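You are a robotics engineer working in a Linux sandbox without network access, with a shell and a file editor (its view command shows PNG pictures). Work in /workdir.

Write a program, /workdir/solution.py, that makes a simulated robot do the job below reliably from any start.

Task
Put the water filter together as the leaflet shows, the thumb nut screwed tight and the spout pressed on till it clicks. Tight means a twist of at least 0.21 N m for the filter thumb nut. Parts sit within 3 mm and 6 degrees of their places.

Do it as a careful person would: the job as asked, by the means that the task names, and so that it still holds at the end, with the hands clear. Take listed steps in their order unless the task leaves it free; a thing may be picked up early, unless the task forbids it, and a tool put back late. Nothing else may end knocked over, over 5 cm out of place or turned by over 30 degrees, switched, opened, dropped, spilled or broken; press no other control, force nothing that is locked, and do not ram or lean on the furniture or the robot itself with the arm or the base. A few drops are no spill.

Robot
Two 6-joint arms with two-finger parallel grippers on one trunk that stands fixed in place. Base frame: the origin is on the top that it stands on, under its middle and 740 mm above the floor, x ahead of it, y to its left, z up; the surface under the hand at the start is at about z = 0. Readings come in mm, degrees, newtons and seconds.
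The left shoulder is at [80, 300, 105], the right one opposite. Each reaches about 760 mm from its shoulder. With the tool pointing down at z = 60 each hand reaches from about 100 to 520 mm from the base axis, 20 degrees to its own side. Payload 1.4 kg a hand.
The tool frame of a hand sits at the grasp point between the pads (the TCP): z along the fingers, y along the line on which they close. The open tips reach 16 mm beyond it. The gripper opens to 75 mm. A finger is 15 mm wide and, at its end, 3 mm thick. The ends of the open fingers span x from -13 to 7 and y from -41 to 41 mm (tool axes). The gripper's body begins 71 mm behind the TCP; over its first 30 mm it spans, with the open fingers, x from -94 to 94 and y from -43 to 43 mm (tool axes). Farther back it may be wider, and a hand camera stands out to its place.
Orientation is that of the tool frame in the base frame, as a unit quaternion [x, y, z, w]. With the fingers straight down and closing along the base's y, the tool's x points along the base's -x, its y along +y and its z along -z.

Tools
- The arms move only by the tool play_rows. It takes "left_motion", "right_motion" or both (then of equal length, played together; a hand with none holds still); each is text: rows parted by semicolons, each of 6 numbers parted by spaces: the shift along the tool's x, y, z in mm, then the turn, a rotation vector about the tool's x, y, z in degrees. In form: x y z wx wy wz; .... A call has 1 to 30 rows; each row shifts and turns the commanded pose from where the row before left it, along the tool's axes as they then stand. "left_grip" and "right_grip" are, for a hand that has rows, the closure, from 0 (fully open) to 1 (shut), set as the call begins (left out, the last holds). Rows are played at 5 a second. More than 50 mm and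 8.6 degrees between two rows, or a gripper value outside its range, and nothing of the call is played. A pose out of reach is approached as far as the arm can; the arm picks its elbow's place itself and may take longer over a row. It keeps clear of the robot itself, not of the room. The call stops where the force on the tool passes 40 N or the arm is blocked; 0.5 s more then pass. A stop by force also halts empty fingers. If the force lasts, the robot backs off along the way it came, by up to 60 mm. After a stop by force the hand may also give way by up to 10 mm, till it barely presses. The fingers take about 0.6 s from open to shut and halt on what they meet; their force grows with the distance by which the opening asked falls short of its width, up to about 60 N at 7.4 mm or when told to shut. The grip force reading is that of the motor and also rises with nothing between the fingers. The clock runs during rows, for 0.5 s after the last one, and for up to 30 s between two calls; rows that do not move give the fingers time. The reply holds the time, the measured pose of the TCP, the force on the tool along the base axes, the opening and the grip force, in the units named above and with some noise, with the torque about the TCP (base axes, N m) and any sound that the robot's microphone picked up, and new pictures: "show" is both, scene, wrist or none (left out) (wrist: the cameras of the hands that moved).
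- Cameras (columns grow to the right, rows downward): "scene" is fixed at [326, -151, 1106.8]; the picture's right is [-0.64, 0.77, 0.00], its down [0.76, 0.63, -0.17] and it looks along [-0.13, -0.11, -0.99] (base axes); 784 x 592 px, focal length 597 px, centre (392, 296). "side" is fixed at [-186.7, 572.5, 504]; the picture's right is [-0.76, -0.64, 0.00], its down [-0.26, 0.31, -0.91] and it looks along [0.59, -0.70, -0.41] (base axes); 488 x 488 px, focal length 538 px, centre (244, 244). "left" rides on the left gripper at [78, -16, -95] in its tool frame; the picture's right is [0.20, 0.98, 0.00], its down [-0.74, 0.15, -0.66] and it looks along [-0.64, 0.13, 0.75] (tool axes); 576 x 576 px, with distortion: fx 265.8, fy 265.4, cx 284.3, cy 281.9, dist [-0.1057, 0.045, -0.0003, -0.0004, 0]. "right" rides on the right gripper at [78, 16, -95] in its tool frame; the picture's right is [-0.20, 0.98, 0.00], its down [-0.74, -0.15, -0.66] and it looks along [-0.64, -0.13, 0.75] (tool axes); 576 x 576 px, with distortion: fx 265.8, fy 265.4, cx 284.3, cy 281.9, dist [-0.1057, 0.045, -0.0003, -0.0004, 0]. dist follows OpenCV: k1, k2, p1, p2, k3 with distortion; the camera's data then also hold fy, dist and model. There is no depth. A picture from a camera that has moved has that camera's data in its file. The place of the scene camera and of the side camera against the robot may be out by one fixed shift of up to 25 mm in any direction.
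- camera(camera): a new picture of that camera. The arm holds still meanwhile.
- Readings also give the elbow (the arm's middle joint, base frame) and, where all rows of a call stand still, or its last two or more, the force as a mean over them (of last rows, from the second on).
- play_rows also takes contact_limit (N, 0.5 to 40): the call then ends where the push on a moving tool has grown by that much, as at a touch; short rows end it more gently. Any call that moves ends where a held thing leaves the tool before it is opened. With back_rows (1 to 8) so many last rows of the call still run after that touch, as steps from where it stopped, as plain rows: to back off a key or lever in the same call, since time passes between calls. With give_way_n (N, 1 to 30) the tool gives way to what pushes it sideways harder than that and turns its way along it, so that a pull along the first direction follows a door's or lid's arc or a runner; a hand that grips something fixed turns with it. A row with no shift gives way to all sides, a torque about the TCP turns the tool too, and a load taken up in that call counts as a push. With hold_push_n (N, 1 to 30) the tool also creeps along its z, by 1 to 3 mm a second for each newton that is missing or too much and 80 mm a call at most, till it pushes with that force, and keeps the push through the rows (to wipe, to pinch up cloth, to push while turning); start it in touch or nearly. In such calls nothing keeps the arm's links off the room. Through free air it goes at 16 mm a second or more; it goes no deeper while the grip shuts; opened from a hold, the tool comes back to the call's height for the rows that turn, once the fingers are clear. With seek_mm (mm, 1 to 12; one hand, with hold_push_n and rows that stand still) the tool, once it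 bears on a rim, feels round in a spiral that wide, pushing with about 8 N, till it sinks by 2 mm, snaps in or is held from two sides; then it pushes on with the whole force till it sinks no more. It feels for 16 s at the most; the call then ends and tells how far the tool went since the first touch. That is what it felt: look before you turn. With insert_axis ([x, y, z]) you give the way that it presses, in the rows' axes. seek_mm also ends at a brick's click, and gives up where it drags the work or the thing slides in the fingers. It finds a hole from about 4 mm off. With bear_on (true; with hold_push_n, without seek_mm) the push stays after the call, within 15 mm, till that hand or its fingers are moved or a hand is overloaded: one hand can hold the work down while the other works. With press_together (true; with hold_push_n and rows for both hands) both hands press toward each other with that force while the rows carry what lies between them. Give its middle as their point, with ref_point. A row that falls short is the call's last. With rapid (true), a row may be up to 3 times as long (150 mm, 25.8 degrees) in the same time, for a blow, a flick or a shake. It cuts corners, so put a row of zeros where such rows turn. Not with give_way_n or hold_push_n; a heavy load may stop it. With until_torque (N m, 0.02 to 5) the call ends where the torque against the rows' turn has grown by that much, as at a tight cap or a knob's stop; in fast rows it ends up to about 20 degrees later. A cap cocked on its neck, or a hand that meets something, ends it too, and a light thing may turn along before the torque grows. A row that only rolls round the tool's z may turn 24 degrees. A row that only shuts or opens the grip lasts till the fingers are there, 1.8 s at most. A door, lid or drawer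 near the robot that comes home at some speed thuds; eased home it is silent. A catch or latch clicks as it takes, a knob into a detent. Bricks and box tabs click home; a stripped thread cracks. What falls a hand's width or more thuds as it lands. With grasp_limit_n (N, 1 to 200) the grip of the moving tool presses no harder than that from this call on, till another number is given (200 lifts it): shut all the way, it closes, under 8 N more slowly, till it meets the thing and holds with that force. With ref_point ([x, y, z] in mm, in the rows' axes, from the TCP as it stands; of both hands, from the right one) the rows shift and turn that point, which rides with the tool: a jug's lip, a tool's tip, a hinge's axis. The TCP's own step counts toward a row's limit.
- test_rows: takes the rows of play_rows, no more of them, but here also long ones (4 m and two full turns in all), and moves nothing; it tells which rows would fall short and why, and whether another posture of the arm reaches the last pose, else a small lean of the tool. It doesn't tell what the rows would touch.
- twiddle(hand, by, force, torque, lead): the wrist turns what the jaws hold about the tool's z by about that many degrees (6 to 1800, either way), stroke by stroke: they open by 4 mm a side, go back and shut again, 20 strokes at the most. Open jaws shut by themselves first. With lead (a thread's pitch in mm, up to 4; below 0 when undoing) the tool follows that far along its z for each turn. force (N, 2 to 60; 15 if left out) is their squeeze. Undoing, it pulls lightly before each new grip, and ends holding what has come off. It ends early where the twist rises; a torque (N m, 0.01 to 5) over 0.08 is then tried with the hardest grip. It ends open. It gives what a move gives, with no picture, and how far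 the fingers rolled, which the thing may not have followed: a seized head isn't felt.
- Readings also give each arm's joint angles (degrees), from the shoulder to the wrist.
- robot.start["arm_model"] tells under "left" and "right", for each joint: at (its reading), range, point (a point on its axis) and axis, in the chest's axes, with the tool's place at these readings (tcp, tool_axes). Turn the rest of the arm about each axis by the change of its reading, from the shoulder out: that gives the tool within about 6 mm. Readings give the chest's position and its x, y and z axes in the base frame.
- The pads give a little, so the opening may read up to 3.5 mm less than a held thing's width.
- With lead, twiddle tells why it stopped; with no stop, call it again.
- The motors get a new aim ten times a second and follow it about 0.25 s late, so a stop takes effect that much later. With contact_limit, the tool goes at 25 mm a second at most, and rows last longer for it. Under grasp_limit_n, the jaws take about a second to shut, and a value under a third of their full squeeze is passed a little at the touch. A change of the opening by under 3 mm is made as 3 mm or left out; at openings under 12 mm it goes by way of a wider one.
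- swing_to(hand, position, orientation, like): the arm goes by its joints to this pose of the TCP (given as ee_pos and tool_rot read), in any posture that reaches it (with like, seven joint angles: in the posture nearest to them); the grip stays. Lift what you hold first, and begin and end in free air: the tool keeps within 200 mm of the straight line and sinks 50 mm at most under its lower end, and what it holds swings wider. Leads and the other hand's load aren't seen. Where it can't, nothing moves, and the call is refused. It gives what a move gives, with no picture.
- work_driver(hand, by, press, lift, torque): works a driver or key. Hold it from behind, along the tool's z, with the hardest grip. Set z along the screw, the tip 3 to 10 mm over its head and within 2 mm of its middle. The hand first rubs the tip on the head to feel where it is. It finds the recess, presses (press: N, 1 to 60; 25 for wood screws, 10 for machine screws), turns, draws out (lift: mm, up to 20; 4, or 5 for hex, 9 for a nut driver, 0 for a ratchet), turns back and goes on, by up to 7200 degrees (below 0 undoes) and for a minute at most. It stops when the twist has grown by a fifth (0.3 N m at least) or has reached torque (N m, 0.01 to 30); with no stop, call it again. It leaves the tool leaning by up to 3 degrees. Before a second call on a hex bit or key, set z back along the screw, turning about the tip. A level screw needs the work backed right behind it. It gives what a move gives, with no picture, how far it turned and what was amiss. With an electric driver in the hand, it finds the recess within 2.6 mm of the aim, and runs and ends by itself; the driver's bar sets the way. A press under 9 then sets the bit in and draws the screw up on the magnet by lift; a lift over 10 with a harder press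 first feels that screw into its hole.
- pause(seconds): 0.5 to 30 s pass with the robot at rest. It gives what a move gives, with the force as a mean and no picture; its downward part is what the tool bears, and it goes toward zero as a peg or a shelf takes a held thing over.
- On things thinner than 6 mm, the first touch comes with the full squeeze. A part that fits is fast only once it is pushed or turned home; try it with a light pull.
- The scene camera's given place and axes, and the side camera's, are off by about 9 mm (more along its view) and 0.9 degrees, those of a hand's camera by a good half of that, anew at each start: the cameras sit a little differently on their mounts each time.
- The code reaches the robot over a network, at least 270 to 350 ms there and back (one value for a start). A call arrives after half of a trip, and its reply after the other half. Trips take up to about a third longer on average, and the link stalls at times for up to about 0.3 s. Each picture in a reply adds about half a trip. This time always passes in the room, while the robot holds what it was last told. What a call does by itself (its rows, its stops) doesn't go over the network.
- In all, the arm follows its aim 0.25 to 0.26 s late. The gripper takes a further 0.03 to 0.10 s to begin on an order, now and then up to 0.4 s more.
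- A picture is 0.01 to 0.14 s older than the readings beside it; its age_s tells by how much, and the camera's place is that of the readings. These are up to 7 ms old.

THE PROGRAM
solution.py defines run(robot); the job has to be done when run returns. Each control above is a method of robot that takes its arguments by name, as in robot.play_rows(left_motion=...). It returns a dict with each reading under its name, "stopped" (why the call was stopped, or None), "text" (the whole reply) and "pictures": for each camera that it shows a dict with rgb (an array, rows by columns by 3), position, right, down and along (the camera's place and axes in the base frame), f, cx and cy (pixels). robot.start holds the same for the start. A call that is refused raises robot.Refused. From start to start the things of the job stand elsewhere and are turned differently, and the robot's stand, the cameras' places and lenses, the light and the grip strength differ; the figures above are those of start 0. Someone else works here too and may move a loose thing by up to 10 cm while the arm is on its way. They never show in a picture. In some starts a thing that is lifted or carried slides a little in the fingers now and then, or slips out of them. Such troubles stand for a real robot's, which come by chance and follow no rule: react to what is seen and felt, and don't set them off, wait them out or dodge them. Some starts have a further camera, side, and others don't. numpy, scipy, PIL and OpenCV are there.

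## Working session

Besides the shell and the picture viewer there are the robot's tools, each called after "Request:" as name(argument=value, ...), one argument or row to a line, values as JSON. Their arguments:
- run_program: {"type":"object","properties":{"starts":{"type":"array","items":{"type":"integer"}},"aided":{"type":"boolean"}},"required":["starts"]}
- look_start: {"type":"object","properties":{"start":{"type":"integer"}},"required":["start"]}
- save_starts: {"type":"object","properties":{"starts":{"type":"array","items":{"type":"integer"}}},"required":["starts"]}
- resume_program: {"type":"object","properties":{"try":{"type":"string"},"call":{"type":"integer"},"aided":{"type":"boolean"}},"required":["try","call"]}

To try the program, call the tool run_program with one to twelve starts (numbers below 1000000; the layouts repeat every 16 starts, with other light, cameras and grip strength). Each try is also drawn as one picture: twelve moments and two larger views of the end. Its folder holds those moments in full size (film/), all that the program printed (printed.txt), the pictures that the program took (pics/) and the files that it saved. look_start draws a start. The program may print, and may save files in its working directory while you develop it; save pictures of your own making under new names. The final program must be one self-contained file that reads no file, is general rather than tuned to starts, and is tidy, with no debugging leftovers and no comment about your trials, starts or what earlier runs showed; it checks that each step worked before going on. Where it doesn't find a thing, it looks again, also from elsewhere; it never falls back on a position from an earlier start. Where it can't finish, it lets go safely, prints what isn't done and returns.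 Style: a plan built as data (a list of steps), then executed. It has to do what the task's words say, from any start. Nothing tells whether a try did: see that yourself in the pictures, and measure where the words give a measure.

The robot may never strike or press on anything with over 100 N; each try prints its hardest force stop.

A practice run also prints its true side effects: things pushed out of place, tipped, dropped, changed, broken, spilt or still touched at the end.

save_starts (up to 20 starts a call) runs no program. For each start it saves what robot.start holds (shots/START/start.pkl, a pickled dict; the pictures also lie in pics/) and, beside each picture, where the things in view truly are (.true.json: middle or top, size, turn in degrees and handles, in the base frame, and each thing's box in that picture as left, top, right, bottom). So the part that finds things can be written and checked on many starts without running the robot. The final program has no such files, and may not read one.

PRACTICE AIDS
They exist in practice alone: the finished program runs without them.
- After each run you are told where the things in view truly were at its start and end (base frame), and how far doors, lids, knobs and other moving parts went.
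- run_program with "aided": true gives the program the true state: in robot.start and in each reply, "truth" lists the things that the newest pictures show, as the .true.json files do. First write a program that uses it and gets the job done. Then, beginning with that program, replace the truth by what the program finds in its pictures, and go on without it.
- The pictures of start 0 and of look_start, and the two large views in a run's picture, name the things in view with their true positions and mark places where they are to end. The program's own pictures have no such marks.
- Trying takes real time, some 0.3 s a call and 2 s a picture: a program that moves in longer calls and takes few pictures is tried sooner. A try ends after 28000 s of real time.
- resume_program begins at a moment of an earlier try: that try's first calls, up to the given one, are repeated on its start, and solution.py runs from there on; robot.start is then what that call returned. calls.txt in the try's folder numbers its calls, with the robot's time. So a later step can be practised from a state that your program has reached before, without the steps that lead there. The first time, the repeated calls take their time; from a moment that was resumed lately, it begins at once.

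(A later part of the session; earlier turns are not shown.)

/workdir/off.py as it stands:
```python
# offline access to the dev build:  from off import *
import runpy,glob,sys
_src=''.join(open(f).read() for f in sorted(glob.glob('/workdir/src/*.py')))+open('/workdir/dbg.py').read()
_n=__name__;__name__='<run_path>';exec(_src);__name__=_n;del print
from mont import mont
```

```bash
cd /workdir && cat src/g_cell.py
```

```text
# ---------------------------------------------------------------- the work place

TABLE = np.array([[80.0, -800.0], [540.0, 750.0]])
ON_RIBS = ("ring", "disc")
ON_TABLE = ("tray", "base")
PARKING = {"left": 26.0, "right": -70.0}


def thing_balls(thing):
    """A thing as small balls just under its skin, in its holder's axes."""
    points = [[x, 0.0, z] + (outer - 2.0) * heading(a) for x, _, outer, low, high in thing.shape.tubes + thing.shape.hull
              for z in np.linspace(low + 2.0, high - 2.0, int((high - low) / 25.0) + 2) for a in np.arange(0.0, 360.0, 700.0 / outer)]
    return np.c_[thing.local(np.array(points)), np.full(len(points), 2.0)]


def room_to(thing, points):
    """How far each point is from a thing."""
    local = thing.pose.inverse()(points)
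    if thing.kind == "tray":
        out = np.max(np.abs(local[:, :2]) - [111.0, 131.0], 1)
        rim = np.hypot(np.maximum(np.abs(out) - 4.0, 0.0), np.maximum(local[:, 2] - 19.0, 0.0))
        return np.where(out < 0.0, np.minimum(rim, local[:, 2] - TRAY_FLOOR), rim)
    if thing.kind == "ribs":
        return np.linalg.norm(np.maximum(np.abs(np.abs(local) - [9.0, 0.0, 0.0]) - [1.5, 28.0, RIBS], 0.0), axis=1)
    x, _, outer, low, high = np.array(thing.shape.tubes + thing.shape.hull).T[:, :, None]
    out, up = np.hypot(local[:, 0] - x, local[:, 1]) - outer, np.maximum(local[:, 2] - high, low - local[:, 2])
    return np.min(np.hypot(np.maximum(out, 0.0), np.maximum(up, 0.0)) + np.minimum(np.maximum(out, up), 0.0), 0)


def self_room(q, balls):
    """How far the hand's balls are from the arm's own foot and upper arm."""
    elbow, _, tool = Kinematics.chain(q)
    points, room = tool(balls[:, :3]), np.inf
    for start, end, radius in ((-105.0 * EZ, np.zeros(3), 58.0), (20.0 * heading(q[0]), elbow, 50.0)):
        share = np.clip((points - start) @ (end - start) / np.sum((end - start) ** 2), 0.0, 1.0)
        apart = np.linalg.norm(points - start - np.outer(share, end - start), axis=1)
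        room = min(room, np.min(apart - balls[:, 3]) - radius)
    return room


class Cell:
    """The robot and the things around it: looking, and getting about without touching."""

    WANTED = (("tray", "tray", "base"),
              ("ring", "disc", "disc", "disc", "carbon cartridge", "resin cartridge", "mineral cartridge", "lid", "nut"),
              ("sleeve",), ("spout",))

    def __init__(self, robot):
        self.robot, self.belief = robot, Belief()
        self.arms = [Arm(robot, self.belief, name) for name in ("left", "right")]
        self.arms[0].other, self.arms[1].other = self.arms[::-1]
        self.scene = Frame(self.belief, told_pose(robot.start["pictures"]["scene"]), [18.0, 18.0, 20.0, 0.8, 0.8, 0.8])
        self.resting = {arm.name: arm.balls(self.roost(arm, PARKING[arm.name])) for arm in self.arms}
        self.things = []
        self.unseen = [Thing(self.belief, kind, Pose(), np.zeros(6)) for kind in sum(self.WANTED, ())]

    def all(self, kind):
        return [thing for thing in self.things if thing.kind == kind]

    # -- looking

    def picture(self, arm):
        """A new view from a hand's camera, with the hand itself left out."""
        arm.send([arm.command], show="wrist")
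        view = View(arm.reply["pictures"].pop(arm.name), arm.camera)
        if arm.gap > OPEN - 1.0 and arm.finger_looks < 4:
            absorb(self.belief, view, [arm.fingers], [])
            arm.finger_looks += arm.fingers.found
        for block in hand_blocks(arm.gap):
            view.block(arm.camera.local.inverse()(block))
        view.in_front = arm.held if arm.gap > 28.0 else None
        arm.glare += 0.3 * (view.glare() - arm.glare)
        return view

    def look(self, arm):
        """Bring all that a hand's camera shows up to date."""
        view = self.picture(arm)
        self.belief.loosen(arm.slots[:6], np.full(6, 0.02))
        things = [thing for thing in self.things if thing.kind != "ribs"]
        loose = [thing for thing in things if not thing.parent]
        for thing in loose:
            thing.loosen(lying(0.15, 0.05 * thing.shape.turned, 0.6 if thing.kind == "spout" else 0.03))
        absorb(self.belief, view, things, self.things)
        for thing in loose:
            riders = [other for other in self.things if other.parent is thing and other.shown > 0.25]
            thing.found |= 2 * sum(other.found for other in riders) > len(riders)
            if thing.found:
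                self.confirm(thing)
            elif thing.shown > 0.6 or sum(other.shown for other in riders) > 1.2:
                thing.doubt()
        self.gather(view)
        return view

    def overview(self):
        """Search the scene camera's picture, with the arms left out."""
        view = View(self.robot.camera(camera="scene")["pictures"]["scene"], self.scene)
        cube = np.mgrid[-1:2:2, -1:2:2, -1:2:2].reshape(3, -1).T
        for arm in self.arms:
            joints = arm.foot.pose(arm.linkage()[0][[0, 2, 3]])
            for a, b in zip(joints, [*joints[1:], arm.pose.origin]):
                view.block(self.scene.pose.inverse()(np.vstack([a + 35.0 * cube, b + 35.0 * cube])))
        self.gather(view)
        return view

    def confirm(self, thing):
        """Note that a close look has shown a thing; a ring or disc is first seen on two ribs that run along its tray."""
        if thing.kind in ON_RIBS and not thing.confirmed and thing.pose.origin[2] > RIBS - 2.0:
            self.things.append(Thing(self.belief, "ribs", Pose(None, at_height(thing.pose.origin, 0.0)), np.zeros(6)))
        for ribs in self.all("ribs"):
            ribs.local.axes = min(self.all("tray"), key=lambda tray: np.linalg.norm(tray.pose.origin - ribs.pose.origin)).pose.axes
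        thing.confirmed, thing.doubted, thing.home, thing.stray = True, False, thing.pose.origin, 150.0

    # -- searching

    def on_tray(self, points, margin=0.0):
        return np.any([np.all(np.abs(tray.pose.inverse()(points)[..., :2]) < np.array([108.0, 128.0]) - margin, -1)
                       for tray in self.all("tray")] or [np.zeros(points.shape[:-1], bool)], 0)

    def places(self, thing, points):
        """The places over these points of the table at which a thing could stand."""
        laid_out = not thing.confirmed and thing.kind not in ON_TABLE
        free = self.on_tray(points, 8.0) if laid_out else np.ones(len(points), bool)
        floor = RIBS if laid_out and thing.kind in ON_RIBS else TRAY_FLOOR
        z = np.where(self.on_tray(points) & (thing.kind not in ON_TABLE), floor, 0.0)
        for other in self.things:
            apart = np.linalg.norm((points - other.pose.origin)[:, :2], axis=1)
            rival = other is not thing and (other.kind == "tray") == (thing.kind == "tray")
            if other.kind == "ribs" and thing.kind not in ON_TABLE:
                z[apart < 12.0] = RIBS
            elif rival and not other.parent and not other.doubted:
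                free &= apart > 0.85 * (other.shape.radius + thing.shape.radius)
        return (points * [1.0, 1.0, 0.0] + np.outer(z, EZ))[free]

    def traces(self, thing, view):
        """Good sightings of a thing; the clear sleeve and the shiny spout take several close views."""
        views, least = [view], 0.42
        if thing.kind == "tray":
            least = 0.36 if view.camera is self.scene else 0.55
        if thing.kind in FAINT:
            if view.camera is self.scene:
                return []
            views = thing.clues = (thing.clues + [view])[-3:]
            least = {"sleeve": (0.52, 0.42, 0.4), "spout": (1.0, 0.42, 0.37)}[thing.kind][len(views) - 1]
        known = [other for other in self.things if other.standing() and not other.doubted and thing.kind not in ON_TABLE]
        low, high = thing.home + [[-thing.stray], [thing.stray]] if thing.confirmed else TABLE
        stacked = thing.kind == "base" and any(other.parent is thing for other in self.things)
        shape = SHAPES["plate"] if stacked else thing.shape
        views, rest = [unexplained(each, known) for each in views], partial(self.places, thing)
        upright = sightings(views, shape, UPRIGHT, low, high, rest)
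        found, thing.hints = [(score, pose) for score, pose in upright if score > least], thing.hints + upright[:1]
        if thing.confirmed and view.camera is not self.scene and len(thing.clues) != 1:
            found += [(score - 0.08, pose) for posture in shape.postures
                      for score, pose in sightings(views[-1:], shape, posture, low, high, rest) if score > 0.44]
        return found

    def gather(self, view):
        """Search a view for what has not been seen yet or is no longer where it was; the clearest first."""
        for kinds in self.WANTED:
            sought = [thing for thing in self.unseen + [thing for thing in self.things if thing.doubted] if thing.kind in kinds]
            offers = [(score, thing, pose) for thing in sought for score, pose in self.traces(thing, view)]
            for score, thing, pose in sorted(offers, key=lambda offer: -offer[0] - 0.05 * offer[1].doubted):
                if thing in sought and len(self.places(thing, pose.origin[None])):
                    sought.remove(thing)
                    self.adopt(view, thing, pose)
                    note("spotted", thing.kind, "%.2f" % score, thing.pose.origin, "%.0f" % bearing(thing.pose.axes[:, 0]))

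    def adopt(self, view, thing, pose):
        """Take a thing to be where a search has shown it. A lying nut's ends look alike: it points as it last did."""
        if thing.kind == "nut" and pose.axes[:, 2] @ thing.pointing < 0.0:
            pose = pose * Pose(turn(EX, 180.0), 21.5 * EZ)
        thing.fallen = pose.toppled() or thing.fallen and thing.kind in ON_RIBS
        thing.put(pose, lying(60.0, 20.0 * thing.shape.turned))
        if thing.fallen:
            thing.loosen([0.0, 0.0, 3.0, 5.0, 5.0, 5.0], thing.middle())
        if thing in self.unseen:
            self.unseen.remove(thing)
            self.things.append(thing)
        self.belief.cover, _ = refine(self.belief, view, [thing], self.things, self.belief.cover,
                                      np.zeros(len(self.belief.cover)), (1.3, 1.0, 0.8))
        pixel = np.linalg.norm(view.eye.origin - pose.origin) / view.focal[0]
        thing.loosen(pixel * (lying(3.5, 0.8) if thing.kind == "tray" else lying(0.4, 0.3 * thing.shape.turned)))
        thing.doubted, thing.clues = False, []

    def lookouts(self, thing):
        """Take one view after another in which a thing may show: where it was or seemed to be, then all round."""
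        holder = next((arm for arm in self.arms if arm.held), None)

        def tour(centres, swings):
            for centre in centres:
                for swing in swings:
                    yield self.inspect(at_height(centre, 20.0), swing, holder)
                yield self.overview()

        def from_afar():
            for arm, out in product([holder] if holder else self.arms[::-1], (-40.0, -10.0, 20.0)):
                self.perch(arm, out * arm.side)
                yield self.overview()
                yield self.look(arm)

        if thing.confirmed:
            yield from tour([thing.home], (0.0, 60.0, -60.0))
            yield from tour([thing.home + 0.8 * thing.stray * heading(a) for a in range(0, 360, 60)], (0.0,))
        elif thing.kind in ON_TABLE:
            yield from from_afar()
        yield from tour([pose.origin for _, pose in sorted(thing.hints, key=lambda hint: -hint[0])[:1]], (45.0, -45.0, 0.0))
        yield from tour([tray.pose([x, y, 0.0]) for tray in self.all("tray") for x in (-50.0, 50.0) for y in (-60.0, 60.0)], (40.0, -40.0))
        yield from from_afar()

    def hunt(self, thing):
        """Look from here and there till a thing is found."""
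        views = self.lookouts(thing)
        while thing in self.unseen or thing.doubted:
            if next(views, "none left") == "none left":
                raise Trouble("the %s is nowhere to be seen" % thing.kind)

    # -- getting about

    def clearance(self, arm, pose, gap=None, skip=()):
        """The least distance of the hand, and of what it holds, from the table, the things and the other arm.

        Far behind the tips the hand's place is less sure, so its first millimetres from a part count for little.
        The same goes for the room to the right of the trays, where household things may stand.
        A held thing is taken to have slid down in the fingers by a fifth of its height.
        """
        balls = hand_balls(arm.gap if gap is None else gap, arm.side)
        if arm.held and arm.held not in skip:
            balls = np.vstack([balls, thing_balls(arm.held) - np.r_[0.2 * arm.held.shape.height * pose.axes[2], 0.0]])
        points, berth = pose(balls[:, :3]), np.clip(0.1 * (TIPS[2] - balls[:, 2]), 0.0, 7.0)
        room = np.minimum(points[:, 2], np.linalg.norm(points[:, :2], axis=1) - 55.0)
        for thing in self.things:
            if thing.standing() and thing not in skip:
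                apart = room_to(thing, points)
                unsure = np.clip(0.92 * (apart - balls[:, 3]), 0.0, berth) * (thing.kind not in ON_TABLE)
                room = np.minimum(room, apart - unsure)
        beyond = min((tray.pose.origin[1] for tray in self.all("tray")), default=TABLE[0, 1]) - 143.0
        apart = np.maximum(points[:, 1] - beyond, points[:, 2] - 92.0)
        room = np.minimum(room, apart - np.clip(0.97 * (apart - balls[:, 3]), 0.0, 16.0))
        others = self.resting[arm.other.name]
        room = np.minimum(room, np.min(np.linalg.norm(points[:, None] - others[:, :3], axis=2) - others[:, 3], 1) - 45.0)
        return np.min(room - balls[:, 3])

    def ease(self, arm, pose):
        """Degrees to the nearest joint stop, or less where the wrist's axes line up or the arm nears the trunk or itself."""
        q = arm.aim(pose)
        return min(Kinematics.margin(q), 78.0 - abs(q[4]), 91.0 + arm.side * q[0], self_room(q, hand_balls(OPEN, arm.side)[::2]) / 2.0)

    def raised(self, arm, pose, z):
        """The pose lifted to a height, leaning outward as far as the wrist needs there."""
        across = heading(bearing(pose.origin - arm.stand) - 90.0)
        poses = [Pose(turn(across, lean) @ pose.axes, at_height(pose.origin, max(z, pose.origin[2]))) for lean in range(0, 60, 2)]
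        return max(poses, key=lambda each: min(Kinematics.margin(arm.aim(each)), 3.5))

    def lifts(self, arm, end):
        """(cost, pose) for an end of a route and for ever higher poses over it; to tilt a held thing costs most."""
        poses = [self.raised(arm, end, z) for z in np.arange(end.origin[2] + 15.0, 330.0, 20.0)]
        rates = [0.1, 5.0 if arm.held else 0.5]
        return [(0.0, end)] + [(np.linalg.norm(pose.minus(end).reshape(2, 3), axis=1) @ rates, pose)
                               for pose in poses if Kinematics.margin(arm.aim(pose)) > -3.0]

    def route(self, arm, goal):
        """Joint angles that take the hand up, across and down to a pose; only near the ends may the room be tight."""
        start, best, balls = arm.pose, (np.inf, None), hand_balls(OPEN, arm.side)[::2]
        ends = [(end.origin, self.clearance(arm, end) - 1.5) for end in (start, goal)]

        @cache
        def lack(*q):
            pose = arm.reached(np.array(q))
            needed = min(22.0, *(room + 0.3 * np.linalg.norm((pose.origin - origin)[:2]) for origin, room in ends))
            return max(needed - min(self.clearance(arm, pose), self_room(np.array(q), balls) + 15.0), 0.0)

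        options = [(a + b, first, last) for (a, first), (b, last) in product(self.lifts(arm, start), self.lifts(arm, goal))]
        for cost, first, last in sorted(options, key=lambda option: option[0]):
            if cost > best[0] - 4.0:
                break
            a, b = arm.aim(first), arm.aim(last)
            count = int(max(np.abs(b - a).max() / 5.5, np.linalg.norm(last.origin - first.origin) / 32.0)) + 2
            up = arm.line(start, first, 25.0)[:-2] if first is not start else []
            across = [a + (b - a) * share for share in np.sin(np.linspace(0, np.pi / 2, count + 3)[1:]) ** 2]
            down = arm.line(last, goal, 25.0) if last is not goal else []
            checks = up + down + list(np.linspace(a, b, 2 * count))
            if all(cost + lack(*q) ** 2 < best[0] for q in checks):
                best = cost + max(lack(*q) for q in checks) ** 2, up + across + down
        return best[1]

    def travel(self, arm, goal, **options):
        """Take the hand to a pose in free air, with the other arm out of the way."""
        if self.ease(arm, goal) < -3.0:
            raise Mishap("the %s arm does not reach far enough" % arm.name)
        self.park(arm.other)
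        arm.follow(self.route(arm, goal), **options)

    def rise(self, arm, z=225.0):
        """Straight up out of whatever stands around the hand."""
        start = arm.pose
        if start.origin[2] < z - 5.0:
            count = int((z - start.origin[2]) / 16.0) + 2
            arm.follow([arm.aim(self.raised(arm, start, each)) for each in np.linspace(start.origin[2], z, count)[1:]])

    def roost(self, arm, out):
        return Pose(attitude(out, 28.0), at_height(arm.stand + 200.0 * heading(out), 250.0))

    def perch(self, arm, out):
        self.travel(arm, self.roost(arm, out))

    def park(self, arm):
        if not arm.parked:
            arm.follow(self.route(arm, self.roost(arm, PARKING[arm.name])))
            arm.parked = True

    def vantage(self, arm, point, swing):
        """A pose from which the hand's camera looks down at a point, about `swing` off the way out from its arm."""
        choices, outward = [], bearing(point - arm.stand)
        for lean, roll, aside in product(np.arange(6.0, 52.0, 8.0), np.arange(-110.0, 111.0, 20.0), np.arange(-80.0, 81.0, 20.0)):
            axes = attitude(outward + aside, lean) @ turn(EZ, roll)
            eye = Pose(axes) * arm.camera.local
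            for tilt, height in product((28.0, 18.0), (230.0, 185.0)):
                ray = eye.axes @ turn(EX, tilt) @ EZ
                pose = Pose(axes, point - eye.origin - ray * (point[2] - height - eye.origin[2]) / ray[2])
                twisted = abs(wrap(bearing(pose.origin - arm.stand) - outward - aside))
                choices.append((6.0 * ray[2] - tilt / 15.0 - height / 60.0 + abs(wrap(bearing(ray) - outward - swing)) / 20.0 + twisted / 40.0, pose))
        return next((pose for _, pose in sorted(choices, key=lambda choice: choice[0])
                     if self.ease(arm, pose) > 4.0 and self.clearance(arm, pose) > 20.0), None)

    def inspect(self, point, swing=0.0, arm=None):
        """Look down at a point with a given hand, unless it is empty and dazzled, or else with the one that suits best."""
        arms = sorted(self.arms, key=lambda each: abs(np.linalg.norm(point - each.stand) - 400.0))
        if arm:
            arms = [arm] if arm.held else sorted((arm, arm.other), key=Arm.dazzled)
        for arm in arms:
            pose = self.vantage(arm, point, swing)
            if pose:
                self.travel(arm, pose)
                return self.look(arm)
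        return None
```

```bash
cd /workdir && cp -r src old/src_ctx12a && cat dbg.py | head -120; ls runs | tail -40; sed -n 1,80p src/d_shapes.py
```

```text
# ---- development harness
import pickle, os, time
np.set_printoptions(suppress=True, linewidth=220, precision=1)
KIND={'filter base':'base','seal ring':'ring','strainer disc':'disc','filter sleeve':'sleeve','filter lid':'lid','filter thumb nut':'nut','filter spout':'spout','cartridge tray':'tray','housing tray':'tray'}
DBG=dict(n=0,truth=[],calls=0)
import builtins
def log(*a):
    with open('log.txt','a') as f: builtins.print(*a,file=f)
def print(*a): log(*a);builtins.print(*a)
def truth_pose(t):
    R=turn(EZ,t['yaw']);o=at_height(t['centre'],t['foot_top_z'][0])
    if t['name']=='filter base': o=o-R@[19.8,0,0]
    if t['name']=='filter spout': o=o-R@[17.7,0,0]
    return Pose(R,o)
def truth_of(thing):
    c=[t for t in DBG['truth'] if KIND.get(t['name'],t['name'])==thing.kind and 'foot_top_z' in t]
    return min(c,key=lambda t:np.linalg.norm(truth_pose(t).origin-thing.pose.origin)) if c else None
class Spy:
    def __init__(self,robot): DBG['truth']=robot.start.get('truth') or []; pickle.dump(dict(robot.start),open('start.pkl','wb')); self.r=robot; self.start=robot.start; self.Refused=robot.Refused
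    def __getattr__(self,k):
        if k.startswith('__') or k=='r': raise AttributeError(k)
        f=getattr(self.r,k)
        def g(**kw):
            rep=f(**kw);DBG['calls']+=1
            if rep.get('truth'):
                new=rep['truth'];names=[t['name'] for t in new]
                DBG['truth']=new+[t for t in DBG['truth'] if t['name'] not in names or ('disc' in t['name'] and names.count(t['name'])<3 and min(np.linalg.norm(np.subtract(t['centre'],u['centre'])) for u in new if 'disc' in u['name'])>3 )]
            odd=[str(v)[:150] for kk,v in rep.items() if k!='test_rows' and v and ('reach' in kk or 'sound' in kk or 'heard' in kk or kk=='stopped')]
            if odd: (log if 'torque grew' in odd[0] or odd==['snap'] else print)('  !',DBG['calls'],k,odd)
            DBG['last']=rep
            return rep
        return g
    def __getstate__(self): return {'x':1}
    def __setstate__(self,s): pass
def snap(cell,view,tag):
    im=(255*(view.rgb/255)**0.75).astype(np.uint8);im=cv2.resize(im,None,fx=2,fy=2,interpolation=cv2.INTER_CUBIC)
    for l in outlines(view,cell.things,cell.things):
        o,w=view.nearest_edges(l.pixels,l.along,l.normals,1,l.thing.shape.gains)
        for p,g in zip(l.pixels,(w>.3)&(np.abs(o)<1)): cv2.circle(im,(int((p[0]+.25)*16),int((p[1]+.25)*16)),8,(0,255,0) if g else (255,0,255),-1,cv2.LINE_AA,3)
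    if view.camera is not cell.scene: im=im[::-1,::-1]
    cv2.imwrite('o%03d_%s.jpg'%(DBG['n'],tag),im[...,::-1],[1,88]);DBG['n']+=1
_look=Cell.look
def look(self,arm,*a,**k):
    b=arm.pose;v=_look(self,arm,*a,**k)
    log('   look',DBG['n'],'c%d'%DBG['calls'],arm.name[0],'g%.2f'%arm.glare,'jump',arm.pose.minus(b),' '.join('%s%.0f'%(t.kind[:2] if t.found else t.kind[:2].upper(),t.match*10) for t in self.things if t.shown>.25))
    pickle.dump((dict(rgb=v.rgb,f=v.focal[0],fy=v.focal[1],cx=v.centre[0]+.5,cy=v.centre[1]+.5,dist=v.radial),v.eye.axes,v.eye.origin,v.open>.5,[(t.kind,t.pose.axes,t.pose.origin,t.found) for t in self.things],DBG['truth']),open('v%03d.pkl'%DBG['n'],'wb'))
    snap(self,v,arm.name[0]);return v
Cell.look=look
def report(cell,rel=None):
    out=[]
    for t in cell.things:
        tt=truth_of(t)
        if tt: out.append('%s%s'%(t.kind[:3],t.pose.origin-truth_pose(tt).origin))
    log('   est-true',' '.join(out))
def _module():
    import sys,types
    m=types.ModuleType('sol');m.__dict__.update({k:v for k,v in globals().items() if not k.startswith('__')});sys.modules['sol']=m
    for k,v in list(globals().items()):
        if isinstance(v,type) and v.__module__=='<run_path>': v.__module__='sol'
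def save(obj,name):
    _module()
    pickle.dump((obj,dict(DBG,last=None)),open(name+'.pkl','wb'));log('saved',name,'at call',DBG['calls'])
def load(path,robot):
    _module()
    obj,d=pickle.load(open('/workdir/runs/'+path+'.pkl','rb'));DBG.update(d)
    cell=getattr(obj,'cell',obj)
    for t in cell.things: t.shape=SHAPES[t.kind]
    for t in cell.things+[a.fingers for a in cell.arms]: t.__dict__.setdefault('fallen',False);t.__dict__.setdefault('hints',[]);t.__dict__.setdefault('home',t.pose.origin);t.__dict__.setdefault('pointing',np.zeros(3))
    for o in [cell]+cell.arms: o.robot=robot;o.__dict__.setdefault('glare',0.)
    obj.__dict__.setdefault('shunned',[]);obj.__dict__.setdefault('setbacks',0)
    for t in cell.all('ribs'): t.put(t.pose,np.zeros(6))
    return obj
def note(*a): log('  ',*a)
def note_offset(job,arm,tag=''):
    t=arm.held;b=job.base;cell=job.cell
    J=t.jacobian()[:3]-levered(b.jacobian(),t.pose.origin-b.pose.origin)[:3]
    R=turn(EZ,arm.q[0]).T
    log('   to',tag,'c%d'%DBG['calls'],np.round(R@(t.pose.origin-b.pose.origin),1),'sd',np.sqrt(np.diag(R@J@cell.belief.cover@J.T@R.T)),'tilt',R[:2,:2]@np.degrees(t.pose.axes[:2,2]),'F',R@arm.force)
_send=Arm.send
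def send(self,commands,*a,**k):
    ok=_send(self,commands,*a,**k)
    with open('joints.pkl','ab') as f: pickle.dump((self.name,DBG['calls'],ok,np.array(commands[-1]),self.q.copy(),self.force,self.torque),f)
    return ok
Arm.send=send
038_start53
038_start54
038_start55
038_start56
038_start57
038_start58
038_start59
038_start60
039_start48
039_start59
040_start59
041_start59
042_start59
043_start59
044_start61
044_start62
044_start63
044_start64
044_start65
044_start67
044_start68
044_start69
044_start70
044_start71
044_start75
045_start72
045_start73
045_start74
045_start76
045_start77
045_start78
045_start79
045_start80
045_start81
045_start83
045_start91
048_start200
048_start222
048_start5
048_start77
# ---------------------------------------------------------------- shapes

class Shape:
    """Edges of a thing as short pieces, and the upright tubes that it fills.

    A piece with a radius is the outline of a round bar. An edge shows where one of its two
    faces is turned to the camera; a soft edge only where the other one is turned away.
    `gains` weigh the steps in brightness, red to green and yellow to blue at its edges,
    `fuzz` is the error of their place in pixels, and `least` the share of them that has to match.
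    """

    def __init__(self, height, radius, turns=None, gains=(1.0, 1.0, 1.0), fuzz=0.5, least=0.55):
        self.height, self.radius, self.gains, self.fuzz, self.least = height, radius, gains, fuzz, least
        self.turns, self.turned = turns, turns is not None
        self.pieces = np.zeros((0, 14))
        self.tubes = []
        self.hull = []
        self.coats = []
        self.postures = []

    def curve(self, points, radius=0.0, faces=None):
        points = np.asarray(points, float)
        half = np.diff(points, axis=0) / 2.0
        outward = np.cross(half, EZ) / np.linalg.norm(half, axis=1, keepdims=True)
        normals = {"up": EZ + 0 * half, "down": -EZ + 0 * half, "out": outward, "in": -outward, "any": 0 * half}
        first, second, *soft = (faces or "any any").split()
        for signed in (radius, -radius) if radius else (0.0,):
            rows = np.c_[points[:-1] + half, half, np.full(len(half), signed), normals[first], normals[second], np.full(len(half), len(soft))]
            self.pieces = np.vstack([self.pieces, rows])
        return self

    def circle(self, radius, z, faces=None, x=0.0, bar=0.0, density=1.3):
        count = int(np.clip(radius * density, 10, 40))
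        return self.curve([heading(a) * radius / np.cos(np.pi / count) + [x, 0.0, z]
                           for a in np.linspace(0.0, 360.0, count + 1)], bar, faces)

    def bar(self, radius, low, high, x=0.0, step=6.0):
        count = max(int((high - low) / step + 0.5), 1)
        return self.curve([[x, 0.0, z] for z in np.linspace(low, high, count + 1)], radius)

    def solid(self, radius, low, high, x=0.0, bore=0.0):
        self.tubes.append((x, bore, radius, low, high))
        return self

    def post(self, radius, low, high, x=0.0, bore=0.0, foot="out down", chamfer=0.0):
        self.bar(radius, low, high, x).circle(radius - chamfer, high, "up out", x)
        if foot:
            self.circle(radius - chamfer, low, foot, x)
        if bore:
            self.circle(bore, high, "up up", x)
        return self.solid(radius, low, high, x, bore)

    def oblong(self, length, width, corner, z, faces, x=0.0, step=8.0):
        """A rectangle with round corners."""
        points = []
        for k, (sx, sy) in enumerate([(1, 1), (-1, 1), (-1, -1), (1, -1)]):
            centre = np.array([x + sx * (length / 2 - corner), sy * (width / 2 - corner), z])
            points += [centre + corner * heading(90 * k + a) for a in np.linspace(0, 90, 6)]
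            side = (width if k % 2 else length) - 2 * corner
            shares = np.linspace(0, side, int(side / step) + 1)[1:-1]
            points += list(points[-1] + np.outer(shares, heading(90 * k + 180)))
        return self.curve(points + points[:1], 0.0, faces)

    def paint(self, colour, radii, z, x=0.0, count=8):
        """Points on circles at which the thing has this colour."""
        self.coats.append((colour, np.array([heading(a + 20.0 * r) * r + [x, 0.0, z] for r in radii
                                             for a in np.arange(count) * 360.0 / count])))
        return self

    def bulk(self, radius, low, high, x=0.0):
        """Room that the hand has to keep out of, though it hides nothing."""
        self.hull.append((x, 0.0, radius, low, high))
        return self

    def topples(self, height, tilt=90.0, spins=(0.0,)):
        """It may also lie on its side, with the middle of its axis at this height."""
        self.postures = [Pose(turn(EY, tilt) @ turn(EZ, spin), height * EZ) * Pose(None, -self.height / 2.0 * EZ) for spin in spins]
        return self

    def facing(self, eye):
```

```bash
cd /workdir && grep -n -A16 "def spout_shape" src/d_shapes.py; for r in runs/033_start* runs/048_start*; do echo $r; sed -n '/== step 13/,/== step 14/p' $r/log.txt | grep -E "^ +to |slid" | cut -c1-150; done
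```

```text
144:def spout_shape():
145-    shape = Shape(120.0, 14.0, (360.0, 30.0)).bar(8.8, 0.0, 24.0).solid(8.8, 0.0, 24.0)
146-    shape.circle(8.7, 0.2, "out down", density=3.2).circle(8.8, 24.2, "up out", density=2.3)
147-    shape.bar(3.7, 30.0, 96.0, step=11.0).solid(3.7, 24.0, 102.0)
148-    shape.bar(3.7, 88.0, 96.0, 40.4).circle(3.7, 87.5, "out down", 40.4).solid(3.7, 87.5, 102.0, 40.4)
149-    arch = np.array([[20.2 - 20.2 * np.cos(a), 0.0, 96.0 + 20.2 * np.sin(a)] for a in np.linspace(0, np.pi, 11)])
150-    for x, _, z in arch[2:-2]:
151-        shape.solid(3.2, z - 2.5, z + 2.5, x)
152-    shape.curve(arch, 3.7).bulk(4.0, 108.0, 119.0, 11.0).bulk(4.0, 108.0, 119.0, 29.0)
153-    return shape.topples(6.9, 93.0, (90.0, -90.0))
154-
155-
156-def finger_shape(gap, side):
157-    """The outlines of both fingers as the hand's own camera sees them."""
158-    lines = [(-1, (-4.3, 0.4, 17.9), (-55.6, -2.6, -39.0), 20), (-1, (4.9, -7.3, -9.3), (4.8, -3.1, 13.9), 6),
159-             (-1, (5.1, -25.1, -53.2), (5.2, -8.7, -14.4), 16), (-1, (4.8, -25.4, -60.4), (4.9, -25.3, -54.4), 4),
160-             (1, (-49.7, 2.1, -33.4), (-7.6, -0.5, 13.1), 18), (1, (-4.5, 0.0, 15.5), (3.4, 0.1, 15.8), 3),
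runs/033_start106
   to 47.0 c345 [ 42.6 -56.1  45.1] sd [0.4 0.5 0.6] tilt [1.7 0.5] F [-3.2 -0.1 -2.8]
   to settled c348 [ 42.8 -57.8  45. ] sd [0.3 0.6 0.6] tilt [1.6 1. ] F [-0.8 -1.4 -1.6]
   to 30.0 c349 [ 42.7 -55.8  30.9] sd [0.4 0.6 0.6] tilt [0.3 0.4] F [1.4 0.2 2.3]
   to 30.0 c351 [ 43.2 -57.8  31. ] sd [0.3 0.5 0.6] tilt [0.1 1.3] F [ 0.3 -0.2  0.1]
runs/033_start111
   slid? True 0.69 -> 0.73 [ 0.   0.   0.   0.1  0.1 -0.6]
   to 47.0 c390 [51.9 50.4 46.2] sd [0.4 0.4 0.6] tilt [ 2.1 -0. ] F [-3.8 -0.  -1.4]
   to 30.0 c392 [49.4 49.8 27.3] sd [0.7 0.4 0.7] tilt [0.9 0.1] F [7.  0.7 2.6]
runs/033_start119
   slid? True 0.57 -> 0.59 [ 0.1 -0.2 -0.2  0.3  0.2  0.4]
   to 47.0 c383 [-23.2  67.7  49.2] sd [0.4 0.5 0.6] tilt [ 1.7 -0.3] F [-1.8  0.3  0.5]
   to settled c387 [-23.3  67.3  42.9] sd [0.5 0.6 0.6] tilt [ 1.2 -0.4] F [-2.   0.4 -0.7]
   to 30.0 c388 [-23.8  68.2  31. ] sd [0.6 0.6 0.6] tilt [ 1.2 -0.6] F [1.  0.7 2.6]
   slid? True 0.68 -> 0.75 [-0.   0.   0.3 -0.3  0.   0. ]
   to 30.0 c390 [-23.6  69.   30. ] sd [0.4 0.5 0.6] tilt [ 1.6 -0.5] F [-2.6 -1.1  0.3]
runs/033_start20
   slid? True 0.69 -> 0.73 [ 0.9  0.2 -3.6 -0.4 -0.8 -0.3]
   slid? True 0.69 -> 0.79 [-0.1 -0.  -0.1 -0.1  0.5  0.9]
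   to 47.0 c358 [ 71.9 -12.8  47.5] sd [0.3 0.5 0.6] tilt [ 2.4 -1.5] F [-1.6  0.6 -0.3]
   slid? True 0.64 -> 0.71 [ 0.1 -0.   0.2 -0.2  0.7  0.7]
   to settled c361 [ 70.8 -13.   42.3] sd [0.4 0.6 0.6] tilt [ 1.6 -0.9] F [-3.6  0.2 -2.3]
   to 30.0 c362 [ 69.4 -12.2  33.2] sd [0.5 0.6 0.6] tilt [ 0.5 -0.4] F [ 1.9 -1.4  2.4]
   to 30.0 c364 [ 70.3 -14.6  30.4] sd [0.3 0.5 0.6] tilt [0.8 0.8] F [-3.   0.4 -0.6]
runs/033_start27
   to 47.0 c348 [48.1 54.7 47.3] sd [0.3 0.6 0.5] tilt [1.1 0.8] F [-3.1 -0.9 -1.1]
   to settled c350 [47.4 54.4 43.9] sd [0.3 0.5 0.4] tilt [1.8 0.8] F [-2.3 -1.   0. ]
   to 30.0 c351 [47.2 53.7 31.9] sd [0.4 0.5 0.5] tilt [-1.1  0.7] F [2.4 0.5 1.9]
   to 30.0 c353 [47.1 56.  30.2] sd [0.3 0.6 0.4] tilt [-1.5 -1.7] F [-0.   0.4 -1.3]
runs/033_start38
   slid? True 0.65 -> 0.64 [-0.7 -0.2  1.3  0.3 -1.1 -0.3]
   to 47.0 c359 [-37.6 -61.9  46.4] sd [0.4 0.5 0.7] tilt [2.3 0.8] F [-1.8 -0.1 -2. ]
   to settled c363 [-37.2 -62.5  43.9] sd [0.4 0.5 0.7] tilt [2.8 1. ] F [ 1.3 -0.2  0.1]
   to 30.0 c364 [-39.1 -61.8  31.5] sd [0.7 0.5 0.7] tilt [0.6 0.9] F [ 3.9 -0.4  2.3]
   slid? True 0.61 -> 0.85 [ 0.5 -0.5 -1.1  0.   0.7 -0.8]
   to 30.0 c366 [-38.7 -63.1  30.7] sd [0.4 0.5 0.7] tilt [0.2 1.5] F [-3.6  0.9  1.5]
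runs/033_start42
   to 47.0 c348 [ 41.7 -58.5  44.4] sd [0.4 0.5 0.6] tilt [2.8 0.6] F [-3.8 -1.2 -2.9]
   to settled c351 [ 42.5 -58.6  44. ] sd [0.4 0.5 0.6] tilt [0.6 0.7] F [ 0.7  0.2 -1.2]
   to 30.0 c352 [ 43.  -57.7  33.5] sd [0.5 0.5 0.6] tilt [-0.8  0.4] F [1.5 0.5 1.3]
   to 30.0 c354 [ 42.6 -57.5  29. ] sd [0.3 0.5 0.6] tilt [-0.   0.3] F [-2.4  0.5 -1.5]
runs/033_start44
   slid? True 0.65 -> 0.76 [ 0.1  0.2 -0.4 -0.8 -0.  -1.2]
   to 47.0 c331 [-13.1  70.4  47.6] sd [0.4 0.5 0.7] tilt [ 1.9 -0.5] F [-1.4  0.3 -0.5]
   to 30.0 c333 [-16.8  70.9  38. ] sd [0.6 0.5 0.7] tilt [-0.3 -0.7] F [1.8 0.8 6.7]
   to 44.00994277192006 c334 [-14.   71.4  43.8] sd [0.6 0.5 0.7] tilt [-2.  -0.8] F [ 2.3 -0.7  1.1]
   to 30.0 c336 [-13.4  70.8  29.4] sd [0.3 0.5 0.7] tilt [ 0.3 -0.8] F [-1.7 -0.5  0.4]
runs/033_start45
   slid? True 0.64 -> 0.60 [-0.1  0.1 -0.1 -1.1 -0.7 -1.1]
   slid? True 0.70 -> 0.68 [-0.1  0.2 -0.2 -1.  -1.  -0.9]
   slid? True 0.69 -> 0.67 [-0.1  0.1 -0.4 -0.9 -1.  -0.8]
   to 47.0 c385 [-70.1  12.7  46.7] sd [0.6 0.4 0.7] tilt [ 1.9 -0.2] F [-2.4 -0.8 -0.8]
   to 30.0 c387 [-74.6  13.3  37. ] sd [0.7 0.4 0.7] tilt [-0.5 -0.1] F [ 0.6 -1.   8.5]
   to 43.07060112194716 c388 [-72.9  14.3  42. ] sd [0.7 0.4 0.7] tilt [-1.8  0.1] F [ 0.5  0.4 -1.2]
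   slid? False 0.60 -> 0.47 [ 1.5 -0.  -3.  -0.  -0.  -0. ]
   to 30.0 c390 [-73.4  15.6  36.9] sd [0.5 0.4 0.7] tilt [-0.   0.3] F [-3.7  0.3  8.4]
   to 42.914212345525236 c391 [-70.7  13.5  44.9] sd [0.6 0.4 0.7] tilt [-2.2 -0.6] F [1.5 1.3 1.6]
   slid? True 0.68 -> 0.72 [-0.   0.1 -0.5 -0.8 -1.1 -1.1]
   to 30.0 c393 [-71.6  11.2  29.3] sd [0.6 0.4 0.7] tilt [ 2.  -0.1] F [-2.3  1.8 -0.9]
runs/033_start46
   to 47.0 c369 [ 66.9 -25.5  49.6] sd [0.4 0.4 0.6] tilt [0.7 0.5] F [-0.  -0.7  1.3]
   to settled c371 [ 66.7 -26.4  44.4] sd [0.3 0.4 0.6] tilt [1.6 0.6] F [-1.2 -0.3 -0.2]
   to 30.0 c372 [ 66.5 -26.6  29.9] sd [0.4 0.6 0.6] tilt [0.3 0.9] F [ 1.2 -0.5  1.3]
runs/033_start47
   slid? True 0.64 -> 0.69 [-0.  -0.1 -0.2  0.1 -0.4 -0.4]
   to 47.0 c409 [51.9 50.6 47.4] sd [0.5 0.5 0.6] tilt [ 1.2 -0. ] F [-3.3 -1.  -1.2]
   slid? True 0.69 -> 0.72 [ 0.  -0.1 -0.2 -0.  -0.4 -0.4]
   to settled c411 [51.7 49.6 44.7] sd [0.5 0.5 0.6] tilt [1.  0.1] F [ 1.1 -0.2  1.1]
   to 30.0 c412 [51.4 50.1 28.7] sd [0.7 0.5 0.6] tilt [1.4 0. ] F [2.9 0.7 1.9]
runs/033_start50
   slid? True 0.50 -> 0.78 [-0.2 -1.3  9.3  0.6 -3.2 -0.7]
   to 47.0 c360 [ 61.7 -37.5  45.4] sd [0.4 0.6 1.1] tilt [ 3.1 -0.5] F [-2.6 -0.8 -1.5]
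   to settled c363 [ 62.2 -36.3  43.3] sd [0.7 0.6 1. ] tilt [ 0.5 -0.7] F [-2.  -0.2 -2.4]
   to 30.0 c364 [ 61.  -36.6  31.9] sd [0.7 0.6 1.1] tilt [ 0.8 -0.6] F [0.7 0.9 1.6]
   slid? True 0.70 -> 0.79 [ 1.  -0.3 -4.2  0.1 -0.2  0.2]
   to 30.0 c366 [ 61.  -38.3  30.1] sd [0.4 0.6 1. ] tilt [1. 0.] F [-2.  -0.  -1.2]
runs/048_start200
   slid? True 0.54 -> 0.68 [-1.5  0.2 -2.6 -0.3 -1.4  0. ]
   to 47.0 c352 [ -0.5 -70.8  46. ] sd [0.5 0.7 0.6] tilt [ 1.6 -0.7] F [-0.6  0.3 -0.1]
   to settled c354 [  0.3 -72.   44.9] sd [0.4 0.5 0.6] tilt [ 1.4 -1.2] F [-1.8 -0.5  0.1]
   to 30.0 c355 [ -0.7 -71.5  31.1] sd [0.6 0.5 0.6] tilt [ 1.7 -1.3] F [ 2.  -0.9  1.7]
   to 30.0 c357 [ -0.4 -71.7  31.3] sd [0.4 0.5 0.6] tilt [ 1.5 -1.2] F [ 1.2 -1.2  0.1]
runs/048_start222
   slid? True 0.70 -> 0.73 [ 0.2  0.  -0.2 -0.2  1.   0.5]
   to 47.0 c367 [ 68.4 -25.3  49.2] sd [0.4 0.5 0.6] tilt [ 1.9 -0.5] F [-1.  -0.1  0.5]
   to settled c371 [ 68.3 -23.5  44.8] sd [0.4 0.6 0.6] tilt [ 1.4 -0.7] F [-0.9  0.3 -1.1]
   to 30.0 c372 [ 67.8 -23.3  31.1] sd [0.5 0.6 0.6] tilt [ 0.2 -0.5] F [ 2.1 -0.4  1.7]
   slid? True 0.63 -> 0.68 [-0.3 -0.1  1.8 -0.1  0.9 -0.1]
   to 30.0 c374 [ 68.  -24.7  30.7] sd [0.3 0.5 0.6] tilt [ 0.3 -0.1] F [ 0.9 -0.4 -0.3]
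runs/048_start5
   slid? True 0.69 -> 0.68 [-0.1  0.   0.5 -0.1  0.1  1. ]
   to 47.0 c365 [ 67.8 -25.   50.2] sd [0.4 0.5 0.6] tilt [1.1 0.1] F [-2.3 -0.1  0.6]
   to settled c368 [ 67.8 -25.4  45.5] sd [0.4 0.5 0.6] tilt [2.2 0.2] F [-0.4  0.3  0.3]
   to 30.0 c369 [ 65.  -24.9  38.4] sd [0.6 0.5 0.6] tilt [-0.4  0.1] F [ 2.2 -0.8  8. ]
   to 44.38543258415993 c370 [ 66.8 -25.   43.7] sd [0.6 0.5 0.6] tilt [-1.7  0.1] F [ 2.6 -1.5 -0.2]
   to 30.0 c372 [ 67.4 -25.4  30.9] sd [0.4 0.5 0.6] tilt [-0.1  0.2] F [-1.3 -0.2  0.9]
   to 30.0 c374 [ 67.9 -25.4  29.1] sd [0.4 0.5 0.6] tilt [0.6 0.5] F [-0.8 -0.3  0.7]
runs/048_start77
   slid? False 0.47 -> 0.37 [ 1.   0.   5.5 -0.  -5.  -0. ]
   slid? False 0.33 -> 0.40 [16.2  0.  -3.8 -0.  10.  -0. ]
   slid? False 0.40 -> 0.45 [14.  -0.  -3.5  0.   5.  -0. ]
   slid? False 0.35 -> 0.52 [ -2.9  -0.    5.7   0.  -10.   -0. ]
   to 47.0 c523 [-70.   15.   52.4] sd [1.2 0.5 0.8] tilt [-0.5  0. ] F [ 0.4 -0.5  8.4]
   slid? False 0.32 -> 0.41 [11.3 -0.   6.9  0.   5.   0. ]
   slid? False 0.41 -> 0.34 [16.7 -0.  -2.4 -0.  10.  -0. ]
   slid? True 0.45 -> 0.56 [-1.4  0.1 12.7  0.9 -4.9  1.3]
   to 47.0 c538 [-71.2  15.1  52.3] sd [2.1 0.8 0.8] tilt [-0.6 -0.1] F [ 1.1 -0.7  5. ]
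   slid? False 0.48 -> 0.52 [ 0.6 -0.   8.8 -0.  -5.   0. ]
   to settled c542 [-62.   13.3  52.3] sd [2.2 1.2 0.9] tilt [-1.5 -0.3] F [-0.5 -0.7 10. ]
   to 30.0 c543 [-38.3  15.2  51.9] sd [2.2 1.2 0.9] tilt [-6.9 -0.8] F [-0.2  0.2 14. ]
   to 58.093542550956435 c544 [-70.3  15.   59. ] sd [2.3 1.2 0.9] tilt [ 0.1 -0.7] F [-2.1 -0.4 -3.6]
   slid? False 0.32 -> 0.26 [15.8 -0.   2.3  0.   5.   0. ]
   to 30.0 c546 [-72.   14.5  34.2] sd [2.4 1.3 0.9] tilt [ 0.9 -0.7] F [-0.4  0.4  5.5]
   to 40.462934949740855 c547 [-71.   13.9  40.6] sd [2.4 1.2 0.9] tilt [-0.6 -0.3] F [ 1.9 -0.5  0.6]
   slid? False 0.29 -> 0.27 [-73.4   0.   -6.5  -0.  -45.   -0. ]
   to 30.0 c549 [-64.6  10.9  33.8] sd [2.4 1.7 0.9] tilt [-0.5 -0.2] F [-2.1 -0.7  3.4]
   to 40.0886692851881 c550 [-68.6  15.   40.6] sd [2.6 1.4 0.9] tilt [-0.6 -0.5] F [2.5 0.9 1.3]
   slid? False 0.40 -> 0.38 [21.6 -0.   4.9  0.   5.  -0. ]
   to 30.0 c552 [-71.7  16.   28.9] sd [2.7 1.4 0.9] tilt [ 2.7 -0.7] F [-0.8 -0.4 -0.6]
   slid? False 0.39 -> 0.41 [ 1.9 -0.   1.  -0.   0.   0. ]
```

```bash
cd /workdir && cat t63.py; echo ------; diff t63.py t63n.py; cat src/e_sight.py | sed -n 60,135p
```

```text
# in-hand slide test: believed pose raised by `sink`; what does watch() recover?
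exec(open('/workdir/off.py').read())
import re
log=lambda *a:None
NOTES=[]
note=lambda *a:NOTES.append(a)
kind,step=sys.argv[1],int(sys.argv[2]);sinks=[float(v) for v in sys.argv[3].split(',')]
if len(sys.argv)>5: exec(sys.argv[5])
res={s:[] for s in sinks};lines=[]
for r in sorted(glob.glob('/workdir/runs/'+sys.argv[4])):
    if not os.path.exists(r+'/p%d.pkl'%(step-1)): continue
    txt=(open(r+'/log.txt').read().split('== step %d '%step)+[''])[1].split('== step')[0]
    if '   gap ' not in txt: continue
    looks=re.findall(r'look (\d+) c\d+ (\w)',txt.split('   gap ')[1])[:3]
    job=load(r.split('runs/')[1]+'/p%d'%(step-1),None);cell=job.cell;th=cell.all(kind)[0];out=[]
    for n,side in looks:
        if not os.path.exists(r+'/v%03d.pkl'%int(n)): continue
        pic,ax,o,op,things,_=pickle.load(open(r+'/v%03d.pkl'%int(n),'rb'))
        real=[a for a in cell.arms if a.name[0]==side][0]
        P=Pose(*[(t[1],t[2]) for t in things if t[0]==kind][0])
        for s in sinks:
            B=Belief();arm=Frame(B,Pose(ax,o)*real.camera.local.inverse(),np.zeros(6));arm.camera=Frame(B,real.camera.local,np.zeros(6),arm)
            t=arm.held=Thing(B,kind,Pose(),np.zeros(6));t.put(Pose(P.axes,P.origin+s*EZ),np.zeros(6),arm)
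            t.loosen([0.5,0.3,0.5,0.5,0.8,0.5] if kind in FAINT else [.7,.4,.7,1,2,1],TIPS)
            v=View(pic,arm.camera);v.open=op.astype(np.float32);v.in_front=t if kind not in('spout','ring') else None
            job.arm=arm;cell.belief=B;cell.things=[t]
            PRIOR=[t.local];absorb(B,v,[t],[t]);m0=t.match;f0=t.found;del NOTES[:]
            if not t.found or t.match<0.7: job.seek_in_hand(v,PRIOR[0])
            e=t.pose.origin-P.origin;res[s].append((e[2],np.hypot(*e[:2]),m0,t.match,f0))
            lines.append((r[-11:],n,s,m0,t.match,e,NOTES[-1][-1] if NOTES else None))
pickle.dump(lines,open('/tmp/t63.pkl','wb'))
for s in sinks:
    a=np.array(res[s]);builtins.print(s,len(a),'recovered %.2f'%np.mean((abs(a[:,0])<3)&(a[:,1]<1.5)),'m0 %s'%np.round(np.percentile(a[:,2],[10,50,90])*100),'m1 %s'%np.round(np.percentile(a[:,3],[10,50,90])*100),'found0 %.2f'%a[:,4].mean(),'xy',np.percentile(a[:,1],[50,90]))
------
31c31
< pickle.dump(lines,open('/tmp/t63.pkl','wb'))
---
> pickle.dump(lines,open('/tmp/t63n.pkl','wb'))
    return [outline for outline in found if outline.count >= 10]


def coat_factor(view, shape, pixels_of):
    """Between 0.25 and 1: how well the picture has the shape's colours at `pixels_of` its spots."""
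    factor = 1.0
    for colour, spots in shape.coats:
        coat = sample(view.colours()[colour], pixels_of(spots)).mean(1)
        factor = factor * (0.25 + 0.75 * ramp(coat, 0.05, 0.65)) ** (1.0 / len(shape.coats))
    return factor


def rough_step(cover, view, lines):
    """A draw from the belief that lays some outlines onto the picture's edges, by sampling."""
    random = np.random.default_rng(len(lines))
    values, vectors = np.linalg.eigh(cover)
    root = vectors * np.sqrt(np.maximum(values, 0.0))
    picks = [random.permutation(line.count)[:max(120 // len(lines), 36)] for line in lines]
    motions = [line.motion[pick] @ root for line, pick in zip(lines, picks)]
    across = np.vstack([np.einsum("ka,kan->kn", line.normals[pick], motion) for line, pick, motion in zip(lines, picks, motions)])
    _, sizes, ways = np.linalg.svd(across / np.sqrt(len(across)), False)
    if np.linalg.norm(sizes) < 0.7:
        return np.zeros(len(root))
    sizes, ways = sizes[sizes > 0.2][:7], ways[sizes > 0.2][:7]
    best, width = np.zeros((1, len(sizes))), np.full(len(sizes), 1.4)
    for blur in [b for b in (6.0, 6.0, 4.0, 3.0, 2.0) if b < 1.5 * np.linalg.norm(sizes)] + [1.4, 1.0, 0.7]:
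        centres = best[random.integers(len(best), size=1500)]
        draws = np.vstack([best, centres + random.normal(size=centres.shape) * width])
        score = 0.0
        for line, pick, motion in zip(lines, picks, motions):
            shifts = (draws @ (motion @ ways.T).reshape(-1, len(sizes)).T).reshape(len(draws), -1, 2)
            support = view.edge_support(line.pixels[pick] + shifts, line.normals[pick], blur, line.thing.shape.gains).mean(1)
            if sizes[0] > 6.0:
                seen = view.camera.pose.inverse() * line.thing.pose
                support *= coat_factor(view, line.thing.shape, lambda spots: view.project(seen(spots)) + shifts.mean(1)[:, None])
            score = score + support / len(lines)
        best = draws[np.argsort(0.004 * np.sum(draws ** 2, 1) - score)[:30]]
        width = np.minimum(0.7, (0.5 if blur < 6.0 else 0.8) * blur / sizes)
    return root @ ways.T @ best[0]


def refine(belief, view, things, others, prior, total, spreads):
    """Gauss-Newton on the edges, the belief being `total` away from its prior; gives both anew."""
    cover = prior
    for spread in spreads:
        rows, offsets, weights = [], [], []
        for line in outlines(view, things, others):
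            offset, weight = view.nearest_edges(line.pixels, line.along, line.normals, spread, line.thing.shape.gains)
            telling = 1.0 - 0.75 * sample(view.burnt, line.pixels[None])[0]
            line.thing.match = np.average((np.abs(offset) < 1.2 * spread) * ramp(weight, 0.2, 0.6), weights=telling)
            rows.append(np.einsum("ka,kan->kn", line.normals, line.motion))
            offsets.append(offset)
            weights.append(weight / (line.thing.shape.fuzz ** 2 * (1.0 + line.count / 25.0)))
        if not rows:
            break
        rows, offsets, weights = np.vstack(rows), np.concatenate(offsets), np.concatenate(weights)
        step = np.zeros(len(total))
        for _ in range(3):
            weighted = rows.T * (weights / (1.0 + ((offsets - rows @ step) / (0.7 * spread)) ** 2))
            cover = np.linalg.solve(np.eye(len(total)) + prior @ (weighted @ rows), prior)
            step = cover @ (weighted @ (offsets + rows @ total)) - total
        belief.shift(step)
        total = total + step
    view.eye = view.camera.pose
    return (cover + cover.T) / 2.0, total


def absorb(belief, view, things, others):
    """Match the things all together and the rest one by one; update the belief with those found."""
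    prior, total, found = belief.cover.copy(), np.zeros(len(belief.cover)), []
    for thing in things:
        line = Outline(view, thing, others)
        thing.match, thing.found = 0.0, False
        near = np.linalg.norm(thing.pose(0.7 * thing.shape.height * EZ) - view.eye.origin) < 1.7 * view.focal[0]
        thing.shown = line.share * (near and line.count >= 16 and not (thing.fallen and thing.doubted))
    shown = sorted((thing for thing in things if thing.shown > 0.25), key=lambda thing: (thing.kind in FAINT, thing.kind == "tray", thing.shown < 0.7))
```

```bash
cd /workdir && sed -e 's/note=lambda \*a:NOTES.append(a)/note=lambda *a:NOTES.append((job.arm.held.pose.minus(P),))/' -e 's#/tmp/t63.pkl#/tmp/t65_%s.pkl'"'"'%kind+'"'"'#' t63.py > t65.py && grep -n "pickle.dump" t65.py && (OMP_NUM_THREADS=1 timeout 550 python3 t65.py spout 13 0,9,14,19 '0[34][138]_start*' > /tmp/a.txt 2>&1 & OMP_NUM_THREADS=1 timeout 550 python3 t65.py sleeve 8 0,9,14,19 '0[34][138]_start*' > /tmp/b.txt 2>&1; wait; cat /tmp/a.txt /tmp/b.txt)
```

```text
31:pickle.dump(lines,open('/tmp/t65_%s.pkl'%kind+'','wb'))
0.0 75 recovered 0.99 m0 [67. 79. 86.] m1 [69. 79. 86.] found0 0.96 xy [0.  0.2]
9.0 75 recovered 0.41 m0 [36. 51. 60.] m1 [65. 79. 86.] found0 0.37 xy [0.7 4.6]
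14.0 75 recovered 0.56 m0 [32. 41. 50.] m1 [68. 78. 87.] found0 0.04 xy [0.6 2. ]
19.0 75 recovered 0.49 m0 [36. 47. 56.] m1 [65. 79. 85.] found0 0.19 xy [0.9 2.6]
0.0 78 recovered 1.00 m0 [43. 58. 74.] m1 [38. 60. 74.] found0 0.88 xy [0.1 0.3]
9.0 78 recovered 0.05 m0 [32. 42. 51.] m1 [39. 58. 71.] found0 0.32 xy [0.  0.4]
14.0 78 recovered 0.08 m0 [28. 41. 53.] m1 [37. 57. 71.] found0 0.26 xy [0.  0.2]
19.0 78 recovered 0.04 m0 [28. 40. 51.] m1 [37. 56. 69.] found0 0.22 xy [0.  0.2]
```

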